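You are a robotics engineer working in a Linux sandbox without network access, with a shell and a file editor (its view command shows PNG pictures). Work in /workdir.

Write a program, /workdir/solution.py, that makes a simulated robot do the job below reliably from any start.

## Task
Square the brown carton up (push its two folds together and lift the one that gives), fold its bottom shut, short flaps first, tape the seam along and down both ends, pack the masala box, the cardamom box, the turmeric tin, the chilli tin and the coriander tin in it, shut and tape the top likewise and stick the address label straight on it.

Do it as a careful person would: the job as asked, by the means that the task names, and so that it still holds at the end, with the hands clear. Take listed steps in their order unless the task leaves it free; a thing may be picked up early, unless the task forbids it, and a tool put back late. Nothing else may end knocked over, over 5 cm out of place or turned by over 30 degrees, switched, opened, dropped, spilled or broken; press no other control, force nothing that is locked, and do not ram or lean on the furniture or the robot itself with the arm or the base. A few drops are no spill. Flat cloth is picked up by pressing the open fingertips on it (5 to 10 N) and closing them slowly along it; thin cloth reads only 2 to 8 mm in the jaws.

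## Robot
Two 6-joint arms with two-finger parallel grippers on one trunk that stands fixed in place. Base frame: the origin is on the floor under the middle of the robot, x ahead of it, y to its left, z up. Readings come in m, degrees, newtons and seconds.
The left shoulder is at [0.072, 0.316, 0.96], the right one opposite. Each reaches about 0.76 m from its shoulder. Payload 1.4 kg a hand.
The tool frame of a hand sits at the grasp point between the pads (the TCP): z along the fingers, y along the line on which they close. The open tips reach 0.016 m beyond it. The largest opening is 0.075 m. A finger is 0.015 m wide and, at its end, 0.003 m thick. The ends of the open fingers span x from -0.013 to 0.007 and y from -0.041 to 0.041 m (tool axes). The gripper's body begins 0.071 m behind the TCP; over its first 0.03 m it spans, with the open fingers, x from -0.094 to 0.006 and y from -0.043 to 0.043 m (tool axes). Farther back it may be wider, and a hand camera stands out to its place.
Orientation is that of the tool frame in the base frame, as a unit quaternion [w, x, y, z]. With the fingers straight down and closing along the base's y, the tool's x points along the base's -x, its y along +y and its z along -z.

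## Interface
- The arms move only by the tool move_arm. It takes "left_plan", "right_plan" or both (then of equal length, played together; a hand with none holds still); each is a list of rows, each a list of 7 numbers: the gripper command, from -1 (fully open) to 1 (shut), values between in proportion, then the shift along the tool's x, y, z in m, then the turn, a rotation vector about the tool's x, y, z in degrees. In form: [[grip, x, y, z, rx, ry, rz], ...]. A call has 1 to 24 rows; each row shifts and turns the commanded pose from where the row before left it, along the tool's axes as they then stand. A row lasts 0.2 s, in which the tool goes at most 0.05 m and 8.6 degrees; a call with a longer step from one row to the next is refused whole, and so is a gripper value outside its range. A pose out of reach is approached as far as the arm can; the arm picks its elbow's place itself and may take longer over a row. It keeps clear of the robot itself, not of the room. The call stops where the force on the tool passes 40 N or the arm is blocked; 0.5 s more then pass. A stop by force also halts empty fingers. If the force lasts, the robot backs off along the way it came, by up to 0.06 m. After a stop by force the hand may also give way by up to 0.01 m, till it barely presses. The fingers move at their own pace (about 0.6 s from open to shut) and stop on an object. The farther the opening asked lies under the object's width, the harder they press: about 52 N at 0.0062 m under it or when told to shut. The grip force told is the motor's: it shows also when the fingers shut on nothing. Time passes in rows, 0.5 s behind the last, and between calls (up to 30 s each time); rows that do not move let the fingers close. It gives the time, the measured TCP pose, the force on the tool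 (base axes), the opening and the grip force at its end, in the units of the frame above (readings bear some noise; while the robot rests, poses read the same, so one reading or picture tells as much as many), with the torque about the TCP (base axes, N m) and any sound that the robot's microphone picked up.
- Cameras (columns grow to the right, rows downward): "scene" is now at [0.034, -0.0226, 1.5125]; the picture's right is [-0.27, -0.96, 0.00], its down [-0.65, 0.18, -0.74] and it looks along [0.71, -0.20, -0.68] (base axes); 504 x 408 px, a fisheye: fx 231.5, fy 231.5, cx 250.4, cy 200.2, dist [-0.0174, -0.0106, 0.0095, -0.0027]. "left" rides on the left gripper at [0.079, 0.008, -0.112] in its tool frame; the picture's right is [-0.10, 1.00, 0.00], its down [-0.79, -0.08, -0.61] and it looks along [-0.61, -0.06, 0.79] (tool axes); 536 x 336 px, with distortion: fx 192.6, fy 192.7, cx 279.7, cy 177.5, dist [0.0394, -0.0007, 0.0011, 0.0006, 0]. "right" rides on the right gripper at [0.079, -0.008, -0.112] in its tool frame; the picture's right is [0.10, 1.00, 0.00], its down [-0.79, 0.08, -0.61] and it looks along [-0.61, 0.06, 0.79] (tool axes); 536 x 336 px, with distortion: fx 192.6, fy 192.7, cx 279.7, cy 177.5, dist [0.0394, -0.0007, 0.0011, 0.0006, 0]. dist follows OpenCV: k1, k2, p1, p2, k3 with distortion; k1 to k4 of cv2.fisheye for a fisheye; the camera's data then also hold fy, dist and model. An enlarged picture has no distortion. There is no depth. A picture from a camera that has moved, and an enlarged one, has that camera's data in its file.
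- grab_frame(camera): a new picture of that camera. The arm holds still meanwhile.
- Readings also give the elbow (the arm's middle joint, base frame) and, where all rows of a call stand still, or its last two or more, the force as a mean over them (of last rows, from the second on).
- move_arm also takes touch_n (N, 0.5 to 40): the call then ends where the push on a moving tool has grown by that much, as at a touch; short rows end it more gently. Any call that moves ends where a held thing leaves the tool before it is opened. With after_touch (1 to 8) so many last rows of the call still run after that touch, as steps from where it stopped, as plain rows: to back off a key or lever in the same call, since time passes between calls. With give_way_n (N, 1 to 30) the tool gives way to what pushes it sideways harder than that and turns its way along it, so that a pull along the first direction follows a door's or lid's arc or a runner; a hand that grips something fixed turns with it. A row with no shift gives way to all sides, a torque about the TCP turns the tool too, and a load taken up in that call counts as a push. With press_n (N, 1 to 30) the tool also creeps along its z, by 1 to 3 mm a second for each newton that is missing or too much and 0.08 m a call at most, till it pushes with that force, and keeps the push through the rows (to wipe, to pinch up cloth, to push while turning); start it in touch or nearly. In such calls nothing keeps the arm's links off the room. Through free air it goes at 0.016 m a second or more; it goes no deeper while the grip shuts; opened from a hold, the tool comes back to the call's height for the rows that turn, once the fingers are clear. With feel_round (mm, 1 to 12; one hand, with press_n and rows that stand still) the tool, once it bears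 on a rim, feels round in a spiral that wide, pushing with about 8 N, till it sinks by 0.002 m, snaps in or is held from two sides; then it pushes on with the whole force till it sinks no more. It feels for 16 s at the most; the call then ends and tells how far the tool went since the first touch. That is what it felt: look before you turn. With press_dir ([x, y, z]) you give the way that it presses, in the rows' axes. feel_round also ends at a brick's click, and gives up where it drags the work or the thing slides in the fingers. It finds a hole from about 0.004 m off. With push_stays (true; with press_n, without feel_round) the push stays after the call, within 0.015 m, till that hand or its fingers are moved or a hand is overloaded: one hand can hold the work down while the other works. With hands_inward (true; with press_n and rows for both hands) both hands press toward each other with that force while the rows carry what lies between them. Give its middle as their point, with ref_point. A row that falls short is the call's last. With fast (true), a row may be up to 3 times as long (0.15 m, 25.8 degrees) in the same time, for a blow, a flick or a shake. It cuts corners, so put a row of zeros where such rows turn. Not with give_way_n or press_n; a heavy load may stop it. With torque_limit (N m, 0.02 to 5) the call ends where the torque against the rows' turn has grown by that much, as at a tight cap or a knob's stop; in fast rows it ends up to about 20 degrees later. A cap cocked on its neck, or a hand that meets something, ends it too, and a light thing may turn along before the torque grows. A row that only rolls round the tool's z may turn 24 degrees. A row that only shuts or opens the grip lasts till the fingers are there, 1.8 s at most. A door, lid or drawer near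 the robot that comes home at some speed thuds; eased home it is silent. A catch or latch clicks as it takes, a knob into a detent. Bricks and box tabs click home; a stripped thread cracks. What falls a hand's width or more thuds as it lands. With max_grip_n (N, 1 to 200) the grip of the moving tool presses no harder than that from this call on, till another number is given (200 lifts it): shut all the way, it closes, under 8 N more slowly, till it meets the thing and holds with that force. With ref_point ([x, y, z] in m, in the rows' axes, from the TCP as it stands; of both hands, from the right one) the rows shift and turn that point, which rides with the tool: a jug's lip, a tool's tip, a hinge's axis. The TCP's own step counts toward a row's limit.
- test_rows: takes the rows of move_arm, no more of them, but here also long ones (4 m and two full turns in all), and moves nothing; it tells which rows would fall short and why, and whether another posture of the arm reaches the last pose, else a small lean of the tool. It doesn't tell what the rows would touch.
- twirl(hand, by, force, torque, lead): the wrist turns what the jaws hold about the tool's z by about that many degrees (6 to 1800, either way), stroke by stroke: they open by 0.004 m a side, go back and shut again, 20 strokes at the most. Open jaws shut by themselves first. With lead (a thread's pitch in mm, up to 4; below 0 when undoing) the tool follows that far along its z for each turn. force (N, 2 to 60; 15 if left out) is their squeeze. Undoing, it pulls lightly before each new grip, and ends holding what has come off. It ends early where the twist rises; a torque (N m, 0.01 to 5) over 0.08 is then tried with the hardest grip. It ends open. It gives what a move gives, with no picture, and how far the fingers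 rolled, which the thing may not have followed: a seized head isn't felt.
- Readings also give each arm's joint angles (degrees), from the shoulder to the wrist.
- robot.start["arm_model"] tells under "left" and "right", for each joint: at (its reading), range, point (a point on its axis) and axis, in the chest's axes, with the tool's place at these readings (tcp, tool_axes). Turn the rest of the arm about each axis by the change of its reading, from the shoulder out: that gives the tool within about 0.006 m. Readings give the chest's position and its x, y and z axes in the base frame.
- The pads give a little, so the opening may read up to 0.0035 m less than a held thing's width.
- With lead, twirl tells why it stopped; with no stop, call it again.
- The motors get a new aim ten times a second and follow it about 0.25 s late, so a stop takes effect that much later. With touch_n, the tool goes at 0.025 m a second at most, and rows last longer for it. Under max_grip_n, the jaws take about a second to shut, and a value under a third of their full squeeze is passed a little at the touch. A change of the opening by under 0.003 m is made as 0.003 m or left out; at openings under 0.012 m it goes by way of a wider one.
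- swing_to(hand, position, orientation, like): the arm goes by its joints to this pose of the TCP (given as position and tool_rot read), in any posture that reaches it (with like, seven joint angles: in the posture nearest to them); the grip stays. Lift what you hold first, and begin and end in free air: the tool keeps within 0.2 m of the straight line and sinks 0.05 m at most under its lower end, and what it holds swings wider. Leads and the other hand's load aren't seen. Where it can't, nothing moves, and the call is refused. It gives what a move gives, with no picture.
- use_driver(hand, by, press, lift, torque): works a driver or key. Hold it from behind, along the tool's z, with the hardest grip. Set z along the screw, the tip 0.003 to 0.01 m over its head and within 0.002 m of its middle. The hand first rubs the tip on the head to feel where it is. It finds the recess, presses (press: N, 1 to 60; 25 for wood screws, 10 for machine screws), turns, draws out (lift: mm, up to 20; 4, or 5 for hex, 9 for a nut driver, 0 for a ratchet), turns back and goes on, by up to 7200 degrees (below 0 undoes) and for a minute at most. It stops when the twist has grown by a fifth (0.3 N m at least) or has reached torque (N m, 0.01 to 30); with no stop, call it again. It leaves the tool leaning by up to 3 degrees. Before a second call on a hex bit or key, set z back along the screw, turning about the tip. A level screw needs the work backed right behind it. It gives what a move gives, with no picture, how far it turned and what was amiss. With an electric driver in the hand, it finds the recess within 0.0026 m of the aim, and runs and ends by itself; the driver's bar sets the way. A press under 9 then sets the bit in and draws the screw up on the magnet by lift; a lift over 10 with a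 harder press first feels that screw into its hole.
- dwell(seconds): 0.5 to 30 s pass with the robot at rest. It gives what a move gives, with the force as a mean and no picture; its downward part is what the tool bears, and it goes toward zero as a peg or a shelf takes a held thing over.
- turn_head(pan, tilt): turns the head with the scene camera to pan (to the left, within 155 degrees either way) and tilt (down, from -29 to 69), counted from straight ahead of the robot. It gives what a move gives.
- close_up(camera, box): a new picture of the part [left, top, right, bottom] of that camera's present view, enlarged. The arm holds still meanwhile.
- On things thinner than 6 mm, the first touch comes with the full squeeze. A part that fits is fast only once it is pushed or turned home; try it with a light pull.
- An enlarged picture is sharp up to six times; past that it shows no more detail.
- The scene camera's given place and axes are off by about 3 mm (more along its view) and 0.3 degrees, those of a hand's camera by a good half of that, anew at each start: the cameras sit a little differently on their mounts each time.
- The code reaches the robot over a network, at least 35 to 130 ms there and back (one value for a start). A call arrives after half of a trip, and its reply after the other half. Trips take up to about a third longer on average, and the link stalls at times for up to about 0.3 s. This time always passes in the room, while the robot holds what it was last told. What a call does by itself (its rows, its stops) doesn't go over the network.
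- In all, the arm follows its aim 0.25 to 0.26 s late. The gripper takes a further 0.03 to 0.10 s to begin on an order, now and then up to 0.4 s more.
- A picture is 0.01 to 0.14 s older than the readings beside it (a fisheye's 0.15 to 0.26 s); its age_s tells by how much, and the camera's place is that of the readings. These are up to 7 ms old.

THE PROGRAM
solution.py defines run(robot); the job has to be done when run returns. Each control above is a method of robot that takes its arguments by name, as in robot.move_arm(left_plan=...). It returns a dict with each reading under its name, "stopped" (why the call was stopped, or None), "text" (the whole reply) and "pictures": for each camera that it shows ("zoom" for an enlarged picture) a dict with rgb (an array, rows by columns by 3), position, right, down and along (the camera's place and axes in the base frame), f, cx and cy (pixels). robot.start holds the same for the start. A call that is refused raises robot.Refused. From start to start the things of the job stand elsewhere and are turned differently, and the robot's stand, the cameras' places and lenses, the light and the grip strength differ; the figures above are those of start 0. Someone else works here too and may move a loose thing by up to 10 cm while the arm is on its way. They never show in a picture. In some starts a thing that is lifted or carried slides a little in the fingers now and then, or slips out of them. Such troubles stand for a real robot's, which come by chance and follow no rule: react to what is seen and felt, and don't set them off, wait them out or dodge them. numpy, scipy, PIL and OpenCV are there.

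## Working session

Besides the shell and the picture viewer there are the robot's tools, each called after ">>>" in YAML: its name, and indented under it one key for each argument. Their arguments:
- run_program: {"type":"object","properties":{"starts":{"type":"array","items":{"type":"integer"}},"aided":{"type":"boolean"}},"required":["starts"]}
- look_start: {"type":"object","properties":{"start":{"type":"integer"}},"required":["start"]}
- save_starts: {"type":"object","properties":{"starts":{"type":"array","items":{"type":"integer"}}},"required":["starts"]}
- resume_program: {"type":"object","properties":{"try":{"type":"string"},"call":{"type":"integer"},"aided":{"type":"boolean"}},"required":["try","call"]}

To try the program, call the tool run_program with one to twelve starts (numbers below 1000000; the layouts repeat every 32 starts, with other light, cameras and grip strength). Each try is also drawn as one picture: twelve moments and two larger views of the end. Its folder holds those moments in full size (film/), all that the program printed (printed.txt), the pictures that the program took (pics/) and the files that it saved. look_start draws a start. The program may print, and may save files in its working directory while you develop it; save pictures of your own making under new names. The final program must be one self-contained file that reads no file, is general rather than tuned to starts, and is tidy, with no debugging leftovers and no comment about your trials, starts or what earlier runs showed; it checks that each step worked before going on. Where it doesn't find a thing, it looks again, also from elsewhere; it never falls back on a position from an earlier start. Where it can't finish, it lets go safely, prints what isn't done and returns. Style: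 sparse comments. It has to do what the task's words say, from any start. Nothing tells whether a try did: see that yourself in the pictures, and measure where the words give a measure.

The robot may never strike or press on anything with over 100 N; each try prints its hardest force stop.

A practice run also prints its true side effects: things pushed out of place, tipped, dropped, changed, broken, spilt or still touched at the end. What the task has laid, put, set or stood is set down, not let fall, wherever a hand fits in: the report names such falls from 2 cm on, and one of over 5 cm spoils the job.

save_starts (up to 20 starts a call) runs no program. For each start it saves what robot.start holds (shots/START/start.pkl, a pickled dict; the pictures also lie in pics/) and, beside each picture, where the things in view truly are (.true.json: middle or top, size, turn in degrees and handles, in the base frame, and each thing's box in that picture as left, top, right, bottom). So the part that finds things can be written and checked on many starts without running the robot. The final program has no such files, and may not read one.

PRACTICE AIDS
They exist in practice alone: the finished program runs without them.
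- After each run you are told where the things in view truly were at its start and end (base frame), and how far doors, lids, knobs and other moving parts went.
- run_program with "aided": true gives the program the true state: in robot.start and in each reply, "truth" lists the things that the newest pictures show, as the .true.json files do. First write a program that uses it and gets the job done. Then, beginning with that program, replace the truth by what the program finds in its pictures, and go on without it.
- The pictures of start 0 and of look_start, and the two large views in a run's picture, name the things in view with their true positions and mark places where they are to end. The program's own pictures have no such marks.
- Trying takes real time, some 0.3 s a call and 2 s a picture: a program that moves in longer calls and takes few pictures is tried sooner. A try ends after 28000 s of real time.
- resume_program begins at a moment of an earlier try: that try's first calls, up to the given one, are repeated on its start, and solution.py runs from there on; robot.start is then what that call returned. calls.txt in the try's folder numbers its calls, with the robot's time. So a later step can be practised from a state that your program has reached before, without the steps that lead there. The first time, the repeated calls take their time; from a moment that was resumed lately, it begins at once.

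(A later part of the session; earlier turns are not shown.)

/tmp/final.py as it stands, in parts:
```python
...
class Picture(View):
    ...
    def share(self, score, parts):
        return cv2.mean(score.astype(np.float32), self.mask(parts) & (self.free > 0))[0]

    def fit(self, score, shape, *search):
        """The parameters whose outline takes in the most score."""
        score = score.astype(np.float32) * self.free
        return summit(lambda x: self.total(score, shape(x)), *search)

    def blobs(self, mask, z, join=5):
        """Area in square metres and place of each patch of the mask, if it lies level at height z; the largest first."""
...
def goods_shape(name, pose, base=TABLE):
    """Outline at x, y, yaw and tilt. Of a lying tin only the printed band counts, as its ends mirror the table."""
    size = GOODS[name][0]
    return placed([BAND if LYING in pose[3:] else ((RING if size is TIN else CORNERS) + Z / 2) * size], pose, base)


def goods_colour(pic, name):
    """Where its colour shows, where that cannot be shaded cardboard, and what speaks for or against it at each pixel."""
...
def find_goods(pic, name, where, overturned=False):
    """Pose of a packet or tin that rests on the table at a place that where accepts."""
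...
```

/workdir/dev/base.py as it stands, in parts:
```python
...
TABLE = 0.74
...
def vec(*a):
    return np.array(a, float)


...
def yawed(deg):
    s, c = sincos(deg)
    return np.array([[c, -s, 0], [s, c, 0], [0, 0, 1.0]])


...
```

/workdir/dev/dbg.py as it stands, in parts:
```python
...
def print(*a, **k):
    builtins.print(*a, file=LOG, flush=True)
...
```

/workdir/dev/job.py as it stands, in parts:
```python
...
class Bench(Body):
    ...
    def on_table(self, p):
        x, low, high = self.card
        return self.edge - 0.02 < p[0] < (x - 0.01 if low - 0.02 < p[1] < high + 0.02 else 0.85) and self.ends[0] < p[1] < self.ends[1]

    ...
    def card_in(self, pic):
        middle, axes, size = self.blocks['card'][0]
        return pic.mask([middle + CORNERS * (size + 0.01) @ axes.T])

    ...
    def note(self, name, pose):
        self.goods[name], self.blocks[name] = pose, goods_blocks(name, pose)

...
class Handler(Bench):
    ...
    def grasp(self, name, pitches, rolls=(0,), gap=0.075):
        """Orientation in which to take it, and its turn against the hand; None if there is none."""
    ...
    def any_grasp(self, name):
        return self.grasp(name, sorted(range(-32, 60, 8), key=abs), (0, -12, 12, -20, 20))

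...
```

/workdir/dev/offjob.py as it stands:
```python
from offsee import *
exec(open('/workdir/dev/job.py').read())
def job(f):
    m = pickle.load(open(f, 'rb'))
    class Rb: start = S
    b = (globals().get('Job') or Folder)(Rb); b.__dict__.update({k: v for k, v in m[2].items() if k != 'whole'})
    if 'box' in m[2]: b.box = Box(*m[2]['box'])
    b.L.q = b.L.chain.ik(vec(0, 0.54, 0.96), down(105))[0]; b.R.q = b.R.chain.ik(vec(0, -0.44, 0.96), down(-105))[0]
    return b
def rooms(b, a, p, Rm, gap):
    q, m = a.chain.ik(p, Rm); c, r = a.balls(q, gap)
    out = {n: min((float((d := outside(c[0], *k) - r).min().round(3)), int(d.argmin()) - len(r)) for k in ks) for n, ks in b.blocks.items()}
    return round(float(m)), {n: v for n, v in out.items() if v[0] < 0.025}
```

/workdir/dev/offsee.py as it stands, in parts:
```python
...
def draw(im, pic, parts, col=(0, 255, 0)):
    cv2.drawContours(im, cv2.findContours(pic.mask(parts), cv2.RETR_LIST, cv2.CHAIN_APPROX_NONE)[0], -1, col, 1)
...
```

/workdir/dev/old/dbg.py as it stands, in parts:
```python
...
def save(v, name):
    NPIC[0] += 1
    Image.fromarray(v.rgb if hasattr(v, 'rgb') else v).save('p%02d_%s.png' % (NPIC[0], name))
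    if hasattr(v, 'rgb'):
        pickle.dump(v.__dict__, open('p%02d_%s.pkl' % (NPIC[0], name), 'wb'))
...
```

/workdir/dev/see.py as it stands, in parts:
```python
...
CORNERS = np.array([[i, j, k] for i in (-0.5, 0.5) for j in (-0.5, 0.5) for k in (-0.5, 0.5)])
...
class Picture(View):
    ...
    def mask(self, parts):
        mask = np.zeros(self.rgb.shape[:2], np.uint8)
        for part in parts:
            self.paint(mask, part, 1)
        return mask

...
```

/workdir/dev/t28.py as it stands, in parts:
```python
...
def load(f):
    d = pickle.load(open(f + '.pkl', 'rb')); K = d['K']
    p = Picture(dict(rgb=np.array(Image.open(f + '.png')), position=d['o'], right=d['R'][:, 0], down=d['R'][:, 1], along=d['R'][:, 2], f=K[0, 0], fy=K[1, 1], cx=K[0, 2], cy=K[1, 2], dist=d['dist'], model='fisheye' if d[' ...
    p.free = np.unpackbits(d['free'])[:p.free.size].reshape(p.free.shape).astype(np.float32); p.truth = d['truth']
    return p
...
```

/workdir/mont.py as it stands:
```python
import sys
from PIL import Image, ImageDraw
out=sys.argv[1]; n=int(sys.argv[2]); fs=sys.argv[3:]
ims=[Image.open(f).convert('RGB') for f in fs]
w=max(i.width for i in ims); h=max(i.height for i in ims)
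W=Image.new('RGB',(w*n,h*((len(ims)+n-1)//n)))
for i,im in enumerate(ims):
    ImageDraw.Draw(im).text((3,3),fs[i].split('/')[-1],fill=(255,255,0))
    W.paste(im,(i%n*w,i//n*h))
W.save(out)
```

```bash
cd /workdir/dev; cat > t103.py <<'EOF'
from t28 import *
b = job('/workdir/runs/158_start423/mark_374_spread_flaps.pkl')
print(b.card, b.edge, b.ends)
ims=[]
for n in ('p052_see_goods','p053_see_goods','p054_peer','p055_peer'):
    pic = load('/workdir/runs/158_start423/'+n)
    pic.table = np.maximum(pic.table, b.card_in(pic) & (pic.sat < 0.3))
    name='masala box'
    own,_,score = goods_colour(pic,name)
    print(n, [(round(a,4), p.round(3), b.on_table(p)) for a,p in pic.blobs(own, TABLE+0.025, 9)][:6])
    im = (pic.rgb * (0.5 + 0.5 * pic.free[..., None])).astype(np.uint8)
    im[own]=(255,0,255)
    for p in [p for area, p in pic.blobs(own, TABLE + 0.025, 9) if 0.0002 < area < 0.009][:4]:
        pose = pic.fit(score, lambda x: goods_shape(name, x), [(*p[:2], a) for a in range(0,180,15)], (0.008, 0.008, 10))
        print('  ', pose.round(3), round(pic.share(score, goods_shape(name, pose)),2))
        draw(im,pic,goods_shape(name,pose))
    Image.fromarray(im).save(f'/tmp/{n}.png')
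print([ (t['name'], t) for t in pic.truth if 'masala' in t['name']] if pic.truth else None)
EOF
python3 t103.py; python3 /workdir/mont.py /tmp/m.png 2 /tmp/p052_see_goods.png /tmp/p053_see_goods.png /tmp/p054_peer.png /tmp/p055_peer.png
```

```text
(np.float64(0.6920000000000005), np.float64(-0.2159999999999993), np.float64(0.22000000000000108)) 0.23300000000000012 [np.float64(-0.6959999999999997), np.float64(0.7000000000000015)]
p052_see_goods []
p053_see_goods [(np.float64(0.0005), array([ 0.364, -0.206,  0.765]), np.True_), (np.float64(0.0003), array([ 0.434, -0.228,  0.765]), np.True_), (np.float64(0.0001), array([ 0.734, -0.034,  0.765]), np.False_), (np.float64(0.0001), array([0.675, 0.163, 0.765]), np.True_)]
   [  0.371  -0.21  153.   ] -0.22
   [  0.385  -0.296 160.   ] 0.0
p054_peer [(np.float64(0.0014), array([0.6  , 0.145, 0.765]), np.True_), (np.float64(0.0001), array([ 0.258, -0.154,  0.765]), np.True_)]
   [  0.622   0.134 101.062] 0.3
p055_peer [(np.float64(0.0014), array([0.607, 0.141, 0.765]), np.True_)]
   [0.642 0.14  6.125] 0.43
[('masala box', {'name': 'masala box', 'centre': [0.647, 0.138, 0.758], 'size': [0.085, 0.048, 0.036], 'yaw': -174.0, 'tilt': 0, 'foot_top_z': [0.74, 0.776]})]
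```

View /tmp/m.png

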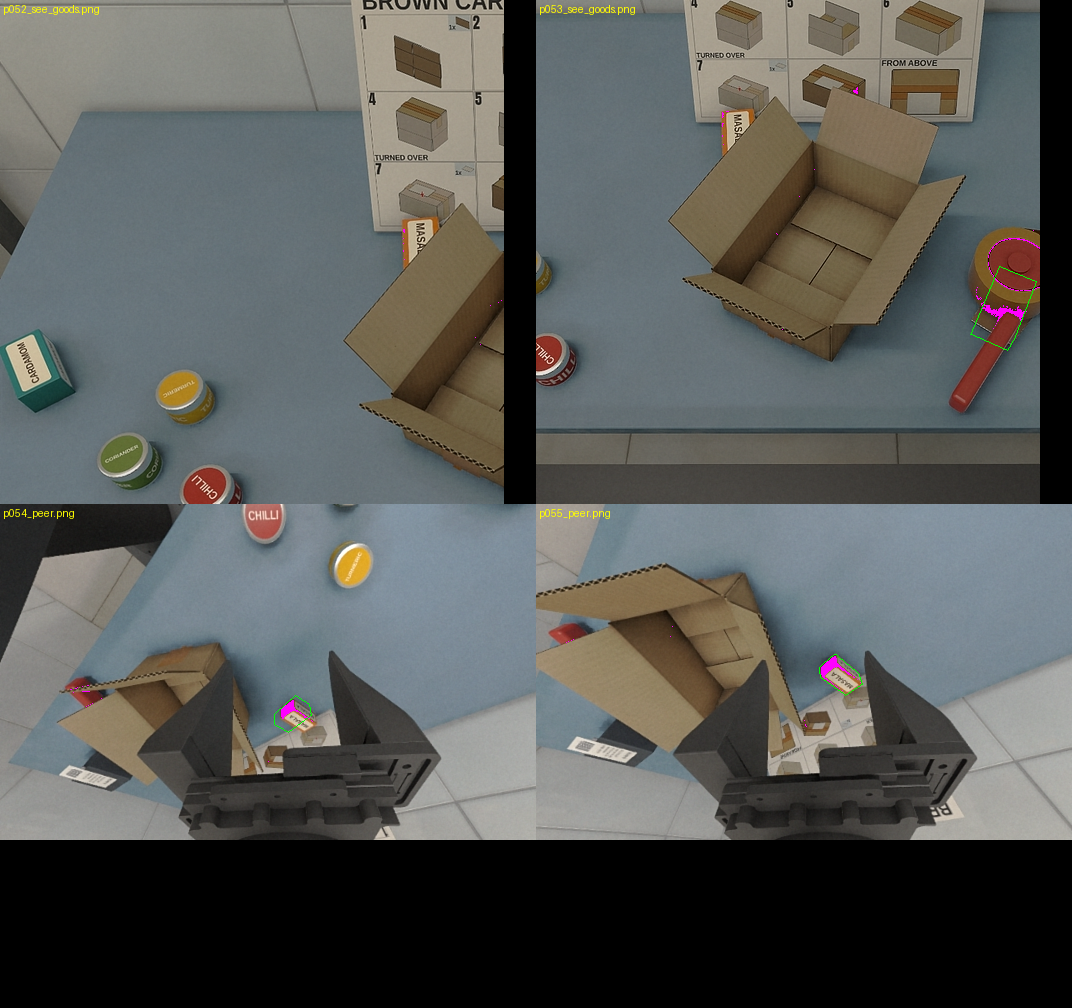

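```bash
cd /workdir/dev; sed -n 1,13p see.py; grep -n "GOODS = " -A4 base.py see.py; cat > t104.py <<'EOF'
from t28 import *
for n in ('p002_see_goods','p047_see_goods','p052_see_goods','p053_see_goods','p054_peer','p055_peer','p048_pick'):
    pic = load('/workdir/runs/158_start423/'+n)
    t=[t for t in pic.truth if 'masala' in t['name']][0]
    m = pic.mask(goods_shape('masala box', vec(*t['centre'][:2], t['yaw'])))>0
    top = pic.mask([ (CORNERS*(0.085,0.048,0))@yawed(t['yaw']).T + (*t['centre'][:2],0.776)])>0
    for nm, mm in (('top', top), ('side', m&~top)):
        s = mm&(pic.sat>0.66)
        print(n, nm, s.sum(), mm.sum(), np.percentile(pic.hue[s],[10,50,90]).round() if s.any() else None, np.percentile(pic.sat[s],[10,50,90]).round(2) if s.any() else None, 'label sat', np.percentile(pic.sat[mm&(pic.sat<0.4)],[10,50,90]).round(2) if (mm&(pic.sat<0.4)).any() else None)
EOF
python3 t104.py
```

```text
LENGTH, WIDTH, HEIGHT, FLAP = 0.22, 0.15, 0.101, 0.076
BLUE = vec(86, 103, 117)
PACKET, TIN = vec(0.085, 0.048, 0.036), vec(0.054, 0.054, 0.041)
GOODS = {'masala box': (PACKET, 13, 29, 0.47), 'cardamom box': (PACKET, 155, 192, 0.37), 'turmeric tin': (TIN, 39, 56, 0.56),
         'chilli tin': (TIN, -14, 12, 0.48), 'coriander tin': (TIN, 66, 125, 0.3)}
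LABEL = vec(0.114, 0.076, 0.0)
LABEL_Z = TABLE + 0.075
CORNERS = np.array([[i, j, k] for i in (-0.5, 0.5) for j in (-0.5, 0.5) for k in (-0.5, 0.5)])
RING = np.array([[np.cos(a) / 2, np.sin(a) / 2, k] for a in np.linspace(0, 2 * np.pi, 20, endpoint=False) for k in (-0.5, 0.5)])


see.py:6:GOODS = {'masala box': (PACKET, 13, 29, 0.47), 'cardamom box': (PACKET, 155, 192, 0.37), 'turmeric tin': (TIN, 39, 56, 0.56),
see.py-7-         'chilli tin': (TIN, -14, 12, 0.48), 'coriander tin': (TIN, 66, 125, 0.3)}
see.py-8-LABEL = vec(0.114, 0.076, 0.0)
see.py-9-LABEL_Z = TABLE + 0.075
see.py-10-CORNERS = np.array([[i, j, k] for i in (-0.5, 0.5) for j in (-0.5, 0.5) for k in (-0.5, 0.5)])
p002_see_goods top 10 697 [28. 29. 30.] [0.66 0.66 0.67] label sat [0.08 0.14 0.3 ]
p002_see_goods side 180 250 [21. 23. 26.] [0.72 0.78 0.81] label sat [0.06 0.19 0.3 ]
p047_see_goods top 7 697 [27. 29. 30.] [0.66 0.66 0.67] label sat [0.09 0.14 0.3 ]
p047_see_goods side 180 250 [21. 23. 25.] [0.73 0.8  0.82] label sat [0.07 0.21 0.3 ]
p052_see_goods top 209 1917 [29. 30. 32.] [0.68 0.73 0.84] label sat [0.09 0.22 0.26]
p052_see_goods side 0 761 None None label sat [0.24 0.25 0.26]
p053_see_goods top 149 1577 [30. 30. 32.] [0.68 0.73 0.81] label sat [0.09 0.22 0.26]
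p053_see_goods side 0 625 None None label sat [0.23 0.25 0.26]
p054_peer top 0 465 None None label sat [0.1  0.16 0.33]
p054_peer side 99 388 [20. 22. 25.] [0.71 0.79 0.82] label sat [0.02 0.05 0.28]
p055_peer top 2 675 [30. 30. 30.] [0.68 0.69 0.69] label sat [0.08 0.14 0.33]
p055_peer side 138 379 [20. 21. 24.] [0.7  0.8  0.83] label sat [0.02 0.06 0.31]
p048_pick top 860 5252 [29. 32. 34.] [0.69 0.85 0.97] label sat [0.04 0.08 0.25]
p048_pick side 1811 1912 [20. 22. 27.] [0.74 0.76 0.79] label sat [0.07 0.19 0.31]
```

```bash
cd /workdir/dev; grep -n "class Packer" job.py; sed -n "$(grep -n 'class Packer' job.py | cut -d: -f1),+260p" job.py | grep -v "#D$"
```

```text
1577:class Packer(Taper):
class Packer(Taper):
    def free_slot(self, name):
        """Place along and across the carton, and pitch of the hand, with room for the thing and the fingers."""
        size = GOODS[name][0]
        slots = np.array([(s + a, w + b, pitch, 0.01 * k + np.hypot(a, b)) for k, (s, w, pitch) in enumerate(TIN_SLOTS if size is TIN else PACKET_SLOTS)
                          for a in np.arange(-0.006, 0.031, 0.003) * -np.sign(s - 0.03) for b in np.arange(-0.036, 0.037, 0.003)])
        slots = slots[(np.abs(slots[:, 0]) < 0.105 - size[0] / 2) & (np.abs(slots[:, 1]) < 0.0365)]
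        outline = np.vstack([(RING if size is TIN else CORNERS) * size, [(-0.008, k * (size[1] / 2 + 0.004), 0) for k in (-1, 0, 1)]])
        points = self.box.c + (slots[:, None, :2] + outline[:, :2]) @ np.array([self.box.t, self.box.n])
        points[..., 2] = TABLE + 0.018
        room = np.min([np.ones(len(slots))] + [outside(points, *k).min(1) for blocks in self.inside.values() for k in blocks], axis=0)
        k = np.argmin(slots[:, 3] + 12 * np.maximum(0.004 - room, 0))
        return (*slots[k, :2], int(slots[k, 2]))

    def sight_held(self, name, hang):
        L = self.L
        ahead = find_held(self.look(L.p, 50), name, vec(*L.p[:2], self.box.yaw), L.p[2] - hang)
        if ahead is None:
            raise Upset(f'the {name} is not to be seen in the hand')
        return np.clip(ahead, -0.015, 0.022)

    def take_from_table(self, name, pitch):
        self.see_goods(name)
        pitches = sorted(range(0, pitch + 11, 4), key=lambda a: abs(a - pitch))
        if (way := self.grasp(name, pitches)) is None:
            self.set_aside(name, BENCH_ZONES)
            self.rest()
            self.see_goods(name)
            if (way := self.grasp(name, pitches)) is None:
                raise Failed(f'the {name} cannot be taken upright')
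        self.pick(name, way)

    def take_from_carton(self, name, pitch):
        """What has slipped in is taken up again, to be set down in its place."""
        L, solid, gap = self.L, self.blocks['carton'], GOODS[name][0][1] + 0.016
        self.blocks['carton'] = sum(self.inside.values(), self.box.walls())
        if (way := self.grasp(name, sorted(range(0, 37, 6), key=lambda a: abs(a - pitch)), (0, -8, 8, -16, 16), gap)) is None:
            raise Failed(f'the {name} has slipped into the carton')
        R = way[0]
        aims = vec(*self.goods[name][:2], GRASP_Z + 0.004) + np.outer((0, -0.002, 0.002, -0.004, 0.004), R[:, 1])
        aim = aims[self.rooms(L, L.chain.ik(aims, np.array([R] * len(aims)))[0], gap)['carton'].clip(None, 0.003).argmax()]
        self.blocks['carton'], over = solid, aim + 0.165 * Z + lifted(self.box.c - aim, 0) * 0.25
        self.misses.append((aim, R))
        self.travel({L: (over, L.leant(over, R, 8), opening(gap))})
        self.go(L, over - 0.055 * Z, R, step=0.02)
        self.settle(L)
        self.move({L: [(over - 0.11 * Z,), (aim + 0.04 * Z,)]}, step=0.015)
        self.seize(name, aim, R, strict=False)
        L.put_back = partial(self.set_down_here, L)
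        self.move({L: [(over - 0.055 * Z,), (over, L.leant(over, R, 8))]}, step=0.02)

    def pack_one(self, name):
        L, box = self.L, self.box
        take = self.take_from_carton if self.inside.pop(name, None) else self.take_from_table
        s, w, pitch = self.free_slot(name)
        self.lowered = False
        take(name, pitch)
        R = rot(box.t, -250 * w) @ yawed(box.yaw + 180) @ rot(Y, -pitch) @ down()
        hang = GRASP_Z - TABLE + 0.00025 * pitch
        spot = lifted(box.at(s, w), TABLE + 0.011 + hang)
        inward = lifted(box.c - spot, 0) * 0.25
        over = spot + inward + 0.165 * Z
        self.travel({L: (over, L.leant(over, R, 8))})
        self.go(L, spot + inward + 0.11 * Z, R, step=0.02)
        self.settle(L)
        spot = spot - self.sight_held(name, hang) * box.t
        self.move({L: [(spot + inward + 0.055 * Z, R), (spot + 0.045 * Z,)]}, step=0.015)
        self.lowered = True
        self.put(spot, L.gap + 0.012)
        self.move({L: [(spot + 0.045 * Z,), (spot + inward + 0.11 * Z,), (over, L.leant(over, R, 8))]}, step=0.025)

    def packed(self, name):
        self.see_open(np.maximum(self.flaps, -38))
        for other in {name, *self.inside}:
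            overturned = other == name and self.goods[name][3] == OVERTURNED
            if (pose := find_packed(self.picture, other, (*self.box.c[:2], self.box.yaw), RIM, overturned)) is not None:
                self.inside[other] = goods_blocks(other, pose)
                if other == name:
                    self.note(name, pose)
        return name in self.inside and self.lowered

    def pack(self):
        self.inside = {}
        for name in GOODS:
            self.until(partial(self.packed, name), f'the {name} is not in its place in the carton', self.pack_one, name)
            del self.goods[name]
            self.blocks.pop(name, None)


ASIDE = -0.022
PINCHES = [(pitch, skew, side) for pitch in (45, 40, 35, 30) for skew in (0, 15, -15, 30, 38) for side in (1, -1)]
PEEL = vec(-0.04, 0, 0.09)


def pinch_pose(tip, yaw, pitch, skew=0, side=1):
    """Jaws that close on a level sheet, with their ends at tip. Skew and the camera's side leave the plane of the pads as it is."""
    R = yawed(yaw) @ rot(Y, 90 - pitch) @ yawed(skew * side) @ tool(X, side * Y)
    return tip - 0.016 * R[:, 2], R


class Job(Packer):
    def return_gun(self):
        self.bring_gun(self.gun_home, 2)

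    def turn_box(self):
        self.place_box((*BENCH[:2], 208), 0.03, 7)

    def label_end(self, depth, pinch):
        return pinch_pose(lifted(self.label, LABEL_Z) - (LABEL[0] / 2 - depth) * yawed(self.label[2]) @ X, self.label[2], *pinch)

    def pinch_worth(self, pinch):
        pitch, skew, side = pinch
        p, Q = self.label_end(0.013, pinch)
        poses = [(p + d, Q) for d in (0, -0.04 * Q[:, 2], yawed(self.label[2]) @ PEEL)] + [pinch_pose(self.box.at(0.04, ASIDE, 0.03), self.box.yaw - 180, 58, skew, side)]
        q, margin = self.R.chain.ik(*map(np.array, zip(*poses)))
        ease = min(margin.min() / 7, self.room(self.R, q, 0.045, ignore=('feeder', 'carton')).min() / 0.012, 1)
        return ease - (45 - pitch) / 40 - abs(skew) / 200 + side / 20

    def pinch_label(self, middle, depth):
        """Closes the right fingers on the end that juts from the feeder; that bends it upward."""
        R = self.R
        aim, Q = self.label_end(depth, self.pinch)
        self.travel({R: (aim - 0.04 * Q[:, 2], Q, opening(0.045))})
        self.settle(R)
        seen = find_label_near(self.without_arms(self.glance(R), 0.001), self.label)
        if seen is None or np.linalg.norm(seen - middle) > 0.028:
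            raise Upset('the label has been moved')
        self.move({R: [(aim + seen - middle - back * Q[:, 2],) for back in (0.02, 0)]}, step=0.01)
        self.settle(R)
        self.go(R, grip=opening(0.014), max_grip_n=200, strict=False)
        self.go(R, R.cp + 0.01 * Z, grip=1, rest=3, strict=False)
        return R.gap < 0.008

    def peel_label(self):
        R = self.R
        R.let_go()
        middle, self.pinch = lifted(self.label, LABEL_Z), max(PINCHES, key=self.pinch_worth)
        if not any(self.pinch_label(middle, depth) for depth in (0.013, 0.007, 0.002)):
            raise Upset('the fingers close on the feeder')
        clear = R.p + yawed(self.label[2]) @ PEEL
        if self.go(R, clear, step=0.012, strict=False):
            self.go(R, clear, step=0.012)
        R.load = np.array([[x, 0, z, 0.015] for x in (-0.025, 0.025) for z in (0.03, 0.06, 0.1)])

    def take_label(self):
        """The label is too thin to show in the opening, so only a look tells whether it has come along."""
        try:
            self.see_feeder()
        except Failed:
            if not len(self.R.load):
                raise
        else:
            self.peel_label()

    def label_hold(self, ahead, h):
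        return pinch_pose(self.box.at(-ahead, ASIDE, h), self.box.yaw - 180, 58, *self.pinch[1:])

    def aim_label(self):
        """Steers the hanging label over its place, by sight."""
        R, box = self.R, self.box
        p, Q = self.label_hold(-0.02, 0.11)
        self.travel({R: (p, Q)})
        self.settle(R)
        edge = box.at(0.0293, ASIDE, 0.116)
        for _ in range(4):
            pic = self.look(box.at(0, ASIDE, 0.05), 45)
            pic.free[:] = 1 - (self.card_in(pic) > pic.mask(box_shape((*box.c[:2], box.yaw, 0, 90, 90, 90, 90), RIM)))
            seen = find_held_label(pic, edge, box.yaw - 180)
            if seen is None:
                raise Upset('the label is not in the hand')
            off, turned = lifted(seen - edge, 0), seen[2] - box.yaw + 180
            if np.linalg.norm(off) < 0.007 and abs(turned) < 2:
                return
            R.trim, R.twist = R.trim - off, yawed(-turned) @ R.twist
            self.go(R, rest=1)

    def dab(self, at, force, gap=0.0):
        """The left fingertips press on the top."""
        Q = tool(-Z - 0.6 * self.box.n, self.box.n)
        return (*fingertip(self.L, at, Q, -force * Z)[:2], opening(gap))

    def press_label(self, s, w):
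        over = self.dab(self.box.at(s, w, 0.045), 0, 0.03)
        self.travel({self.L: over})
        self.settle(self.L)
        self.move({self.L: [self.dab(self.box.at(s, w, 0.002), 8, 0.03)]}, step=0.008, rest=1)
        return over

    def lay_label(self):
        """The free end lands first and the left hand presses it on; then the right hand lets go."""
        L, R, box = self.L, self.R, self.box
        self.take_label()
        self.aim_label()
        for way in ((-0.02, 0.075), (-0.021, 0.062), (-0.03, 0.048), (-0.039, 0.035), (-0.044, 0.024)):
            self.move({R: [self.label_hold(*way)]}, step=0.008, rest=1)
        over = self.press_label(-0.028, ASIDE)
        R.let_go()
        self.go(R, R.cp + 0.006 * Z, grip=opening(0.015))
        self.go(R, R.cp + 0.04 * box.t, step=0.006)
        self.go(R, R.cp + 0.03 * box.t + 0.05 * Z)
        self.rest(R)
        self.move({L: [over]}, step=0.015)

    def labelled(self):
        self.persist(self.rest)
        self.see_box(RIM, (90, 90, 90, 90))
        self.stuck, fits = find_stuck_label(self.picture, vec(*self.box.at(0, ASIDE)[:2], self.box.yaw), RIM + 0.003)
        return fits > 0.6 and np.abs(self.box.local(self.stuck)[:2]).max() < 0.06

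    def smooth_label(self):
        s, w, _ = self.box.local(self.stuck)
        for d in (0.038, 0, -0.038):
            self.move({self.L: [self.press_label(s + d, w)]}, step=0.015)

    def stick_label(self):
        self.until(self.labelled, 'the label is not on the carton', self.lay_label)
        self.persist(self.smooth_label)
        if not self.labelled() or abs(wrap(self.stuck[2] - self.box.yaw, 180)) > 8:
            raise Failed('the label does not lie straight')

    def give_up(self):
        for last in (self.back_off, *(partial(self.set_down_here, a) for a in (self.L, self.R) if len(a.load)), self.rest):
            with suppress(Failed, Upset, self.robot.Refused):
                last()
```

```bash
cd /workdir/dev; cat > t105.py <<'EOF'
from t28 import *
b = job('/workdir/runs/158_start423/mark_374_spread_flaps.pkl')
for wgt in (1, 0.8, 0.65, 0.55):
  for n in ('p053_see_goods','p054_peer','p055_peer'):
    pic = load('/workdir/runs/158_start423/'+n)
    pic.table = np.maximum(pic.table, wgt*(b.card_in(pic) & (pic.sat < 0.3))).astype(np.float32)
    name='masala box'
    pose = find_goods(pic, name, lambda p: b.on_table(p) and p[1] > -0.12)
    print(wgt, n, pose if pose is None else (pose.round(3), round(pic.share(goods_colour(pic,name)[2], goods_shape(name,pose)),2)))
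b.note(name, vec(0.645,0.139,6,0))
print(b.grasp(name, sorted(range(0,31,4), key=lambda a: abs(a-20))), b.any_grasp(name))
EOF
python3 t105.py
```

```text
1 p053_see_goods None
1 p054_peer None
1 p055_peer None
0.8 p053_see_goods None
0.8 p054_peer None
0.8 p055_peer (array([0.643, 0.14 , 6.125, 0.   ]), 0.48)
0.65 p053_see_goods None
0.65 p054_peer (array([  0.637,   0.141, 187.125,   0.   ]), 0.46)
0.65 p055_peer (array([0.643, 0.14 , 6.125, 0.   ]), 0.52)
0.55 p053_see_goods None
0.55 p054_peer (array([  0.638,   0.141, 185.188,   0.   ]), 0.47)
0.55 p055_peer (array([0.643, 0.141, 6.438, 0.   ]), 0.55)
None (array([[-0.845,  0.087,  0.528],
       [ 0.074,  0.996, -0.046],
       [-0.53 ,  0.   , -0.848]]), np.int64(32))
```

```bash
cd /workdir; grep -v "^   T:" runs/158_start426/log.txt | sed -n '/== shut_bottom/,$p' | cut -c1-170 | grep -v "out of reach, : row 1" | head -120
```

```text
== shut_bottom @245 t=558 cpu=57
   pinch l t574 544,44,896 e -1,1,-3 F 4,0,0 gap 0.0
   pinch r t574 339,-37,900 e -3,-1,-3 F -3,-3,0 gap 0.0
   steered l t576 547,25,902 e -1,0,2 F -3,2,1 gap 0.0
   steered r t576 336,-19,902 e -3,-1,-1 F -4,-3,0 gap 0.0
seen box 447,1 142,0,90,90,48,52 err 1,4 5.0 90
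seen box 445,-1 137,0,90,90,48,50 err -1,2 0.3 90
gun hover (array([-2., -1., -1.]), np.float64(0.6))
   gun r t605 334,-211,767 e 1,-1,0 F 1,1,3 gap 21.8
same grip 0.96
roll -60,25 0 at -64,6,29 F -1,0,-1 err 4,-1,0 true -60,-154,-136 
   [t=618.6] STOP stopped in row 14 (right hand): the force on the tool changed by as much as was asked
touch 0 err 5,2,-1 true -67,-135,-168
roll -60,40 0 at -64,7,46 F -1,0,-7 err 3,-1,-3 true -60,-154,-122 
sight 1,1,0 0.55 err 3,-1,-1 true -60,-154,-120
   pin l t635 385,49,929 e 18,-17,19 F 0,2,21 gap 74.1
seen box 445,0 137,0,90,90,90,90 err -1,3 0.2 90
raised [0. 0.]
same grip 0.97
roll -150,-28 0 at -155,4,-24 F -2,4,-2 err 4,0,-2 true -150,5,-26 
roll -150,-40 0 at -155,0,-40 F -3,4,-2 err 5,-2,-4 true -148,0,-43 
roll -124,-40 0 9 -1 at -113,7,-38 F -13,4,-3 err -10,-3,-3 true -123,3,-40 rip
roll -124,-28 0 9 -1 at -113,6,-28 F -10,0,-7 err -8,-3,-1 true -121,1,-29 rip
roll -124,-8 0 1 -1 at -123,3,-1 F -2,1,-5 err 0,-2,-3 true -124,-1,-4 rip
roll -124,22 5 0 -1 at -128,8,32 F -2,2,-6 err 3,0,-4 true -125,6,29 
roll -120,24 12 at -119,-2,32 F -2,4,-3 err 4,0,-3 true -116,-3,29 
roll -111,22 12 at -110,-6,21 F -2,4,-2 err 2,-3,-3 true -109,-11,18 
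roll -111,12 12 1 7 at -105,-6,10 F -2,0,6 err 1,1,1 true -105,-8,11 rip
roll -50,12 15 1 7 at -52,2,13 F -2,2,7 err 1,0,2 true -51,2,13 rip
   pin l t673 489,55,928 e -11,-25,34 F -4,0,17 gap 40.0
roll 20,12 34 1 7 at 27,3,14 F -1,1,6 err -1,0,-2 true 26,3,10 rip, rip
   [t=679.4] the left forearm leant on something, up to 14 N: 
roll 65,12 54 1 7 at 66,-3,15 F -2,-2,4 err -1,9,-1 true 65,5,12 rip
roll 80,12 54 1 7 at 85,0,13 F -3,-3,2 err -2,11,-2 true 82,11,12 rip
roll 89,12 54 1 7 at 95,0,13 F -3,-2,2 err -2,12,-2 true 92,12,12 rip
roll 98,12 54 1 7 at 103,0,13 F -4,-4,2 err -4,11,-2 true 99,10,12 
   [t=683.5] the left upper arm leant on something, up to 4 N: 
roll 107,12 54 1 7 at 107,-5,13 F -5,-4,2 err -2,11,-2 true 104,6,12 
   [t=684.3] right hand out of reach, approached as far as the arm can: row 1 (row 1: the arm would meet the other arm; short by 0.006 m and 0.0 degrees)
   [t=684.3] the left upper arm leant on something, up to 5 N: 
roll 116,12 54 1 7 at 108,-6,13 F -7,-6,2 err -3,9,-2 true 105,3,12 
   [t=685.0] right hand out of reach, approached as far as the arm can: row 1 (row 1: the arm would meet the other arm; short by 0.008 m and 2.0 degrees)
   [t=685.0] the left upper arm leant on something, up to 5 N: 
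roll 125,12 54 1 7 at 109,-8,13 F -8,-7,2 err -6,11,-2 true 103,3,12 
   [t=685.8] right hand out of reach, approached as far as the arm can: row 1 (row 1: the arm would meet the other arm; short by 0.01 m and 2.0 degrees)
   [t=685.8] the left upper arm leant on something, up to 5 N: 
roll 134,12 54 1 7 at 109,-8,13 F -7,-7,3 err -6,11,-2 true 103,3,12 
   [t=686.6] right hand out of reach, approached as far as the arm can: row 1 (row 1: the arm would meet the other arm; short by 0.01 m and 1.0 degrees)
   [t=686.6] the left upper arm leant on something, up to 5 N: 
roll 143,12 54 1 7 at 109,-8,13 F -7,-7,3 err -6,11,-2 true 103,3,12 
   [t=687.3] right hand out of reach, approached as far as the arm can: row 1 (row 1: the arm would meet the other arm; short by 0.009 m and 1.0 degrees)
   [t=687.3] the left upper arm leant on something, up to 5 N: 
roll 152,12 54 1 7 at 109,-8,13 F -7,-7,3 err -5,12,-2 true 104,4,12 
UPSET lay_tape the roller has left the seam
   [t=688.3] the left upper arm leant on something, up to 5 N: 
   [t=690.3] left hand out of reach, approached as far as the arm can: row 7 (row 7: joint 6 at its end (1 is at the shoulder); short by 0.018 m and 7.0 degrees)
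   [t=690.3] the left upper arm leant on something, up to 15 N: 
same grip 0.74
   [t=704.9] heard: snap
same grip 0.79
   laid r t713 340,-225,775 e 6,-12,9 F -1,0,3 gap 21.8
seen box 445,0 138,0,90,90,90,90 err 0,1 0.1 90
raised [0. 0.]
taped [0.34 0.35 0.34 0.35 0.36 0.36 0.36] -0.03
AGAIN the seam is not taped
gun hover (array([-2., -1., -1.]), np.float64(0.4))
   gun r t745 339,-226,766 e 2,0,-1 F 0,1,2 gap 21.8
same grip 0.97
roll -60,25 0 at -71,11,36 F 0,0,-2 err 3,-2,0 true -67,-150,-129 
   [t=760.6] STOP stopped in row 16 (right hand): the force on the tool changed by as much as was asked
touch 0 err 4,0,0 true -73,-133,-167
roll -60,40 0 at -70,7,45 F 0,0,-7 err 4,-2,-1 true -65,-154,-121 
sight 2,1,0 0.66 err 4,-2,-1 true -65,-154,-121
   pin l t775 385,55,931 e 9,-5,12 F -4,3,22 gap 74.9
seen box 446,2 138,0,90,90,90,90 err 1,4 -0.1 90
raised [0. 0.]
same grip 0.97
roll -150,-28 0 at -159,4,-20 F 0,0,-2 err 6,-1,-2 true -153,4,-22 
roll -150,-40 0 at -158,2,-33 F -1,1,-2 err 4,-2,-2 true -153,2,-35 
roll -124,-40 0 9 -1 at -113,5,-41 F -13,3,-3 err -9,-4,-1 true -122,2,-41 rip
roll -124,-28 0 9 -1 at -113,4,-31 F -10,1,-8 err -10,-5,-1 true -122,0,-32 rip
roll -124,-8 0 1 -1 at -124,2,-6 F -3,2,-5 err 1,-4,-3 true -123,-1,-9 rip
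roll -124,22 5 0 -1 at -125,8,31 F -2,3,-4 err 3,-3,-3 true -121,7,28 
roll -120,24 12 at -116,-4,27 F -2,6,-1 err 6,-2,-4 true -110,-5,23 
roll -111,22 12 at -113,-4,23 F -2,3,-2 err 3,-4,-4 true -110,-6,20 
roll -111,12 12 1 7 at -107,-5,9 F 1,-2,5 err 2,-2,1 true -105,-6,11 rip
roll -50,12 15 1 7 at -58,5,14 F -2,2,6 err -1,-2,1 true -58,4,12 rip
   pin l t811 488,57,927 e -13,-29,37 F -3,0,19 gap 39.8
roll 20,12 34 1 7 at 21,5,14 F -1,-2,5 err -1,0,0 true 21,7,12 rip, rip, rip
   [t=817.8] the left forearm leant on something, up to 9 N: 
roll 65,12 54 1 7 at 59,-3,14 F -3,-2,7 err -3,0,1 true 55,-2,12 rip, rip
roll 80,12 54 1 7 at 75,-1,13 F -3,-2,4 err -2,1,-1 true 73,1,11 
roll 89,12 54 1 7 at 83,-1,13 F -4,-2,4 err -1,1,-1 true 81,1,11 rip
roll 98,12 54 1 7 at 93,0,13 F -4,-3,4 err -1,1,-1 true 91,2,11 
   [t=821.9] the left upper arm leant on something, up to 5 N: 
roll 107,12 54 1 7 at 98,-6,13 F -5,-4,6 err -5,0,1 true 93,-5,14 rip
   [t=822.9] the left upper arm leant on something, up to 9 N: 
roll 116,12 54 1 7 at 100,-11,14 F -8,-10,5 err -4,3,-2 true 96,-7,11 
   [t=824.1] the left upper arm leant on something, up to 11 N: 
roll 125,12 54 1 7 at 101,-15,14 F -10,-14,5 err -4,6,-3 true 97,-8,11 
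   [t=825.1] right hand out of reach, approached as far as the arm can: row 1 (row 1: the arm would meet the other arm; short by 0.006 m and 0.0 degrees)
   [t=825.1] the left upper arm leant on something, up to 11 N: 
roll 134,12 54 1 7 at 101,-15,14 F -11,-13,5 err -4,6,-3 true 97,-8,11 
   [t=825.9] right hand out of reach, approached as far as the arm can: row 1 (row 1: the arm would meet the other arm; short by 0.009 m and 2.0 degrees)
   [t=825.9] the left upper arm leant on something, up to 11 N: 
roll 143,12 54 1 7 at 101,-15,14 F -10,-13,5 err -4,6,-3 true 97,-8,11 
UPSET lay_tape the roller has left the seam
   [t=826.6] the left upper arm leant on something, up to 12 N: 
   [t=828.6] the left upper arm leant on something, up to 14 N: 
same grip 0.76
   [t=843.5] heard: snap
same grip 0.82
   laid r t851 346,-235,773 e 8,-8,7 F -1,1,2 gap 21.8
seen box 446,1 138,0,90,90,90,90 err 0,2 0.2 90
raised [0. 0.]
taped [0.34 0.35 0.35 0.35 0.36 0.36 0.36] -0.01
AGAIN the seam is not taped
gun move [  0.381  -0.266 304.8  ] [  0.375  -0.24  -55.   ] 0
gun hover (array([ 1., -2.,  0.]), np.float64(0.1))
   gun r t878 319,-207,766 e 3,0,0 F -1,0,3 gap 21.8
```

```bash
cd /workdir; grep -v "^   T:" runs/158_start426/log.txt | grep -E "^seen box|AGAIN|UPSET|^==|^taped|steer" | cut -c1-130 | sed -n 1,90p
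```

```text
== survey @27 t=56 cpu=8
== square @101 t=230 cpu=21
== park_gun @115 t=264 cpu=32
seen box 438,-3 149,7,0,1,0,-1 err 1,1 -0.3 90
== stand_tube @132 t=302 cpu=35
seen box 434,-6 151,7,24,1,-1,0 err 0,-2 0.6 90
seen box 444,4 143,3,24,28,-2,-1 err 0,-1 0.4 90
seen box 435,12 151,-1,22,28,-2,-2 err 2,0 0.3 90
== crease_flaps @167 t=386 cpu=44
seen box 437,11 152,1,45,50,-2,-2 err 1,0 0.6 90
seen box 432,7 154,0,90,90,-3,-2 err -1,0 -0.2 90
seen box 434,8 152,0,90,90,-3,0 err -2,1 0.1 90
== shut_short @207 t=475 cpu=52
seen box 441,9 154,0,90,90,24,0 err -4,1 -0.3 90
seen box 444,3 152,0,90,90,25,28 err -2,2 0.4 90
seen box 447,1 152,0,90,90,48,52 err -1,1 0.0 90
== shut_bottom @245 t=558 cpu=57
   steered l t576 547,25,902 e -1,0,2 F -3,2,1 gap 0.0
   steered r t576 336,-19,902 e -3,-1,-1 F -4,-3,0 gap 0.0
seen box 447,1 142,0,90,90,48,52 err 1,4 5.0 90
seen box 445,-1 137,0,90,90,48,50 err -1,2 0.3 90
seen box 445,0 137,0,90,90,90,90 err -1,3 0.2 90
UPSET lay_tape the roller has left the seam
seen box 445,0 138,0,90,90,90,90 err 0,1 0.1 90
taped [0.34 0.35 0.34 0.35 0.36 0.36 0.36] -0.03
AGAIN the seam is not taped
seen box 446,2 138,0,90,90,90,90 err 1,4 -0.1 90
UPSET lay_tape the roller has left the seam
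seen box 446,1 138,0,90,90,90,90 err 0,2 0.2 90
taped [0.34 0.35 0.35 0.35 0.36 0.36 0.36] -0.01
AGAIN the seam is not taped
seen box 448,3 139,0,90,90,90,90 err -1,0 0.7 90
seen box 436,-9 140,0,90,90,90,90 err -1,1 0.6 90
taped [0.3  0.35 0.35 0.35 0.36 0.36 0.36] 0.22
AGAIN the seam is not taped
seen box 438,-7 140,0,90,90,90,90 err -3,-2 1.2 90
seen box 438,-21 145,0,90,90,90,90 err -1,1 0.7 90
taped [0.3  0.35 0.35 0.35 0.36 0.36 0.36] 0.27
== tape_seam @576 t=1196 cpu=103
   steered l t1212 471,97,889 e 16,20,-18 F 8,7,-2 gap 0.0
   steered r t1212 409,-60,909 e -19,-19,-13 F -8,-10,1 gap 0.0
seen box 445,15 154,0,90,90,90,90 err -1,3 1.0 90
seen box 444,13 153,0,90,90,90,90 err -2,1 0.0 90
seen box 437,16 149,0,-4,0,0,-2 err 2,-2 0.4 90
== turn_over @623 t=1301 cpu=109
seen box 500,27 148,0,-59,-30,-53,-39 err 0,-3 0.1 90
   TIGHT route left [ 0.104 -0.019 -0.019] steer_box
   TIGHT route right [ 0.026 -0.019 -0.019] steer_box
   steered l t1402 468,96,811 e 18,15,-22 F 9,10,2 gap 0.0
   steered r t1402 400,-62,829 e -10,-14,-16 F 0,-9,1 gap 0.0
seen box 435,15 152,0,-59,-30,-53,-39 err 3,5 0.5 90
seen box 434,6 152,0,-59,-32,-33,-29 err 2,-4 1.1 90
== spread_flaps @680 t=1417 cpu=115
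seen box 438,6 153,0,-58,-34,-33,-29 err 0,-3 0.7 90
seen box 449,35 148,0,-58,-33,-37,-30 err 0,-2 0.1 90
seen box 450,35 148,0,-60,-33,-37,-30 err 1,-2 0.1 90
seen box 453,41 147,0,-60,-32,-38,-30 err 1,-3 1.0 90
seen box 454,43 147,0,-59,-32,-38,-30 err 2,-3 1.2 90
== pack @797 t=1612 cpu=130
seen box 452,44 147,0,12,44,-36,-30 err -1,-2 -0.1 90
seen box 455,15 137,0,90,90,61,40 err 1,-2 0.4 90
== shut_top @845 t=1721 cpu=133
   steered l t1742 478,65,817 e 34,15,-16 F 10,11,6 gap 0.0
   steered r t1742 378,-69,832 e -21,-15,-19 F -2,-3,-1 gap 0.0
seen box 423,-8 142,0,90,90,61,40 err -4,-1 3.0 90
seen box 428,-9 140,0,90,90,61,44 err 1,-2 0.6 90
seen box 428,-20 144,0,90,90,90,90 err 2,-2 0.4 89
seen box 423,-31 150,0,90,90,90,90 err 2,0 -0.1 90
UPSET lay_tape the carton has slid away
seen box 423,-32 150,0,90,90,90,90 err 2,-1 0.0 90
taped [-0.01  0.05  0.03  0.02  0.13  0.04 -0.03] 0.01
AGAIN the seam is not taped
   TIGHT route left [ 0.087 -0.004 -0.004] steer_box
   steered l t1898 469,62,824 e 27,15,-4 F 2,8,-1 gap 0.0
   steered r t1898 369,-72,831 e -30,-16,-18 F -10,-10,3 gap 0.0
seen box 423,-8 142,0,90,90,90,90 err 1,-3 3.0 90
seen box 423,-7 139,0,90,90,90,90 err 1,-2 0.3 90
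   steered l t1928 472,62,827 e 30,14,-3 F 10,7,0 gap 0.0
   steered r t1928 369,-68,833 e -30,-14,-18 F -12,-9,2 gap 0.0
seen box 423,-8 142,0,90,90,90,90 err -1,-3 3.0 90
seen box 424,-7 139,0,90,90,90,90 err 1,-2 -0.2 90
   steered l t1957 470,64,823 e 28,16,-7 F 11,8,-1 gap 0.0
   steered r t1957 370,-68,835 e -30,-14,-16 F -10,-7,2 gap 0.0
seen box 423,-8 142,0,90,90,90,90 err -1,-2 3.0 90
seen box 425,-7 139,0,90,90,90,90 err 1,-1 0.1 90
seen box 424,-6 139,0,90,90,90,90 err 1,0 -0.4 90
seen box 423,-5 139,0,90,90,90,90 err 0,0 -0.4 90
taped [0.36 0.35 0.35 0.34 0.35 0.35 0.35] 0.16
== tape_seam2 @1038 t=2115 cpu=160
== return_gun @1058 t=2153 cpu=168
```

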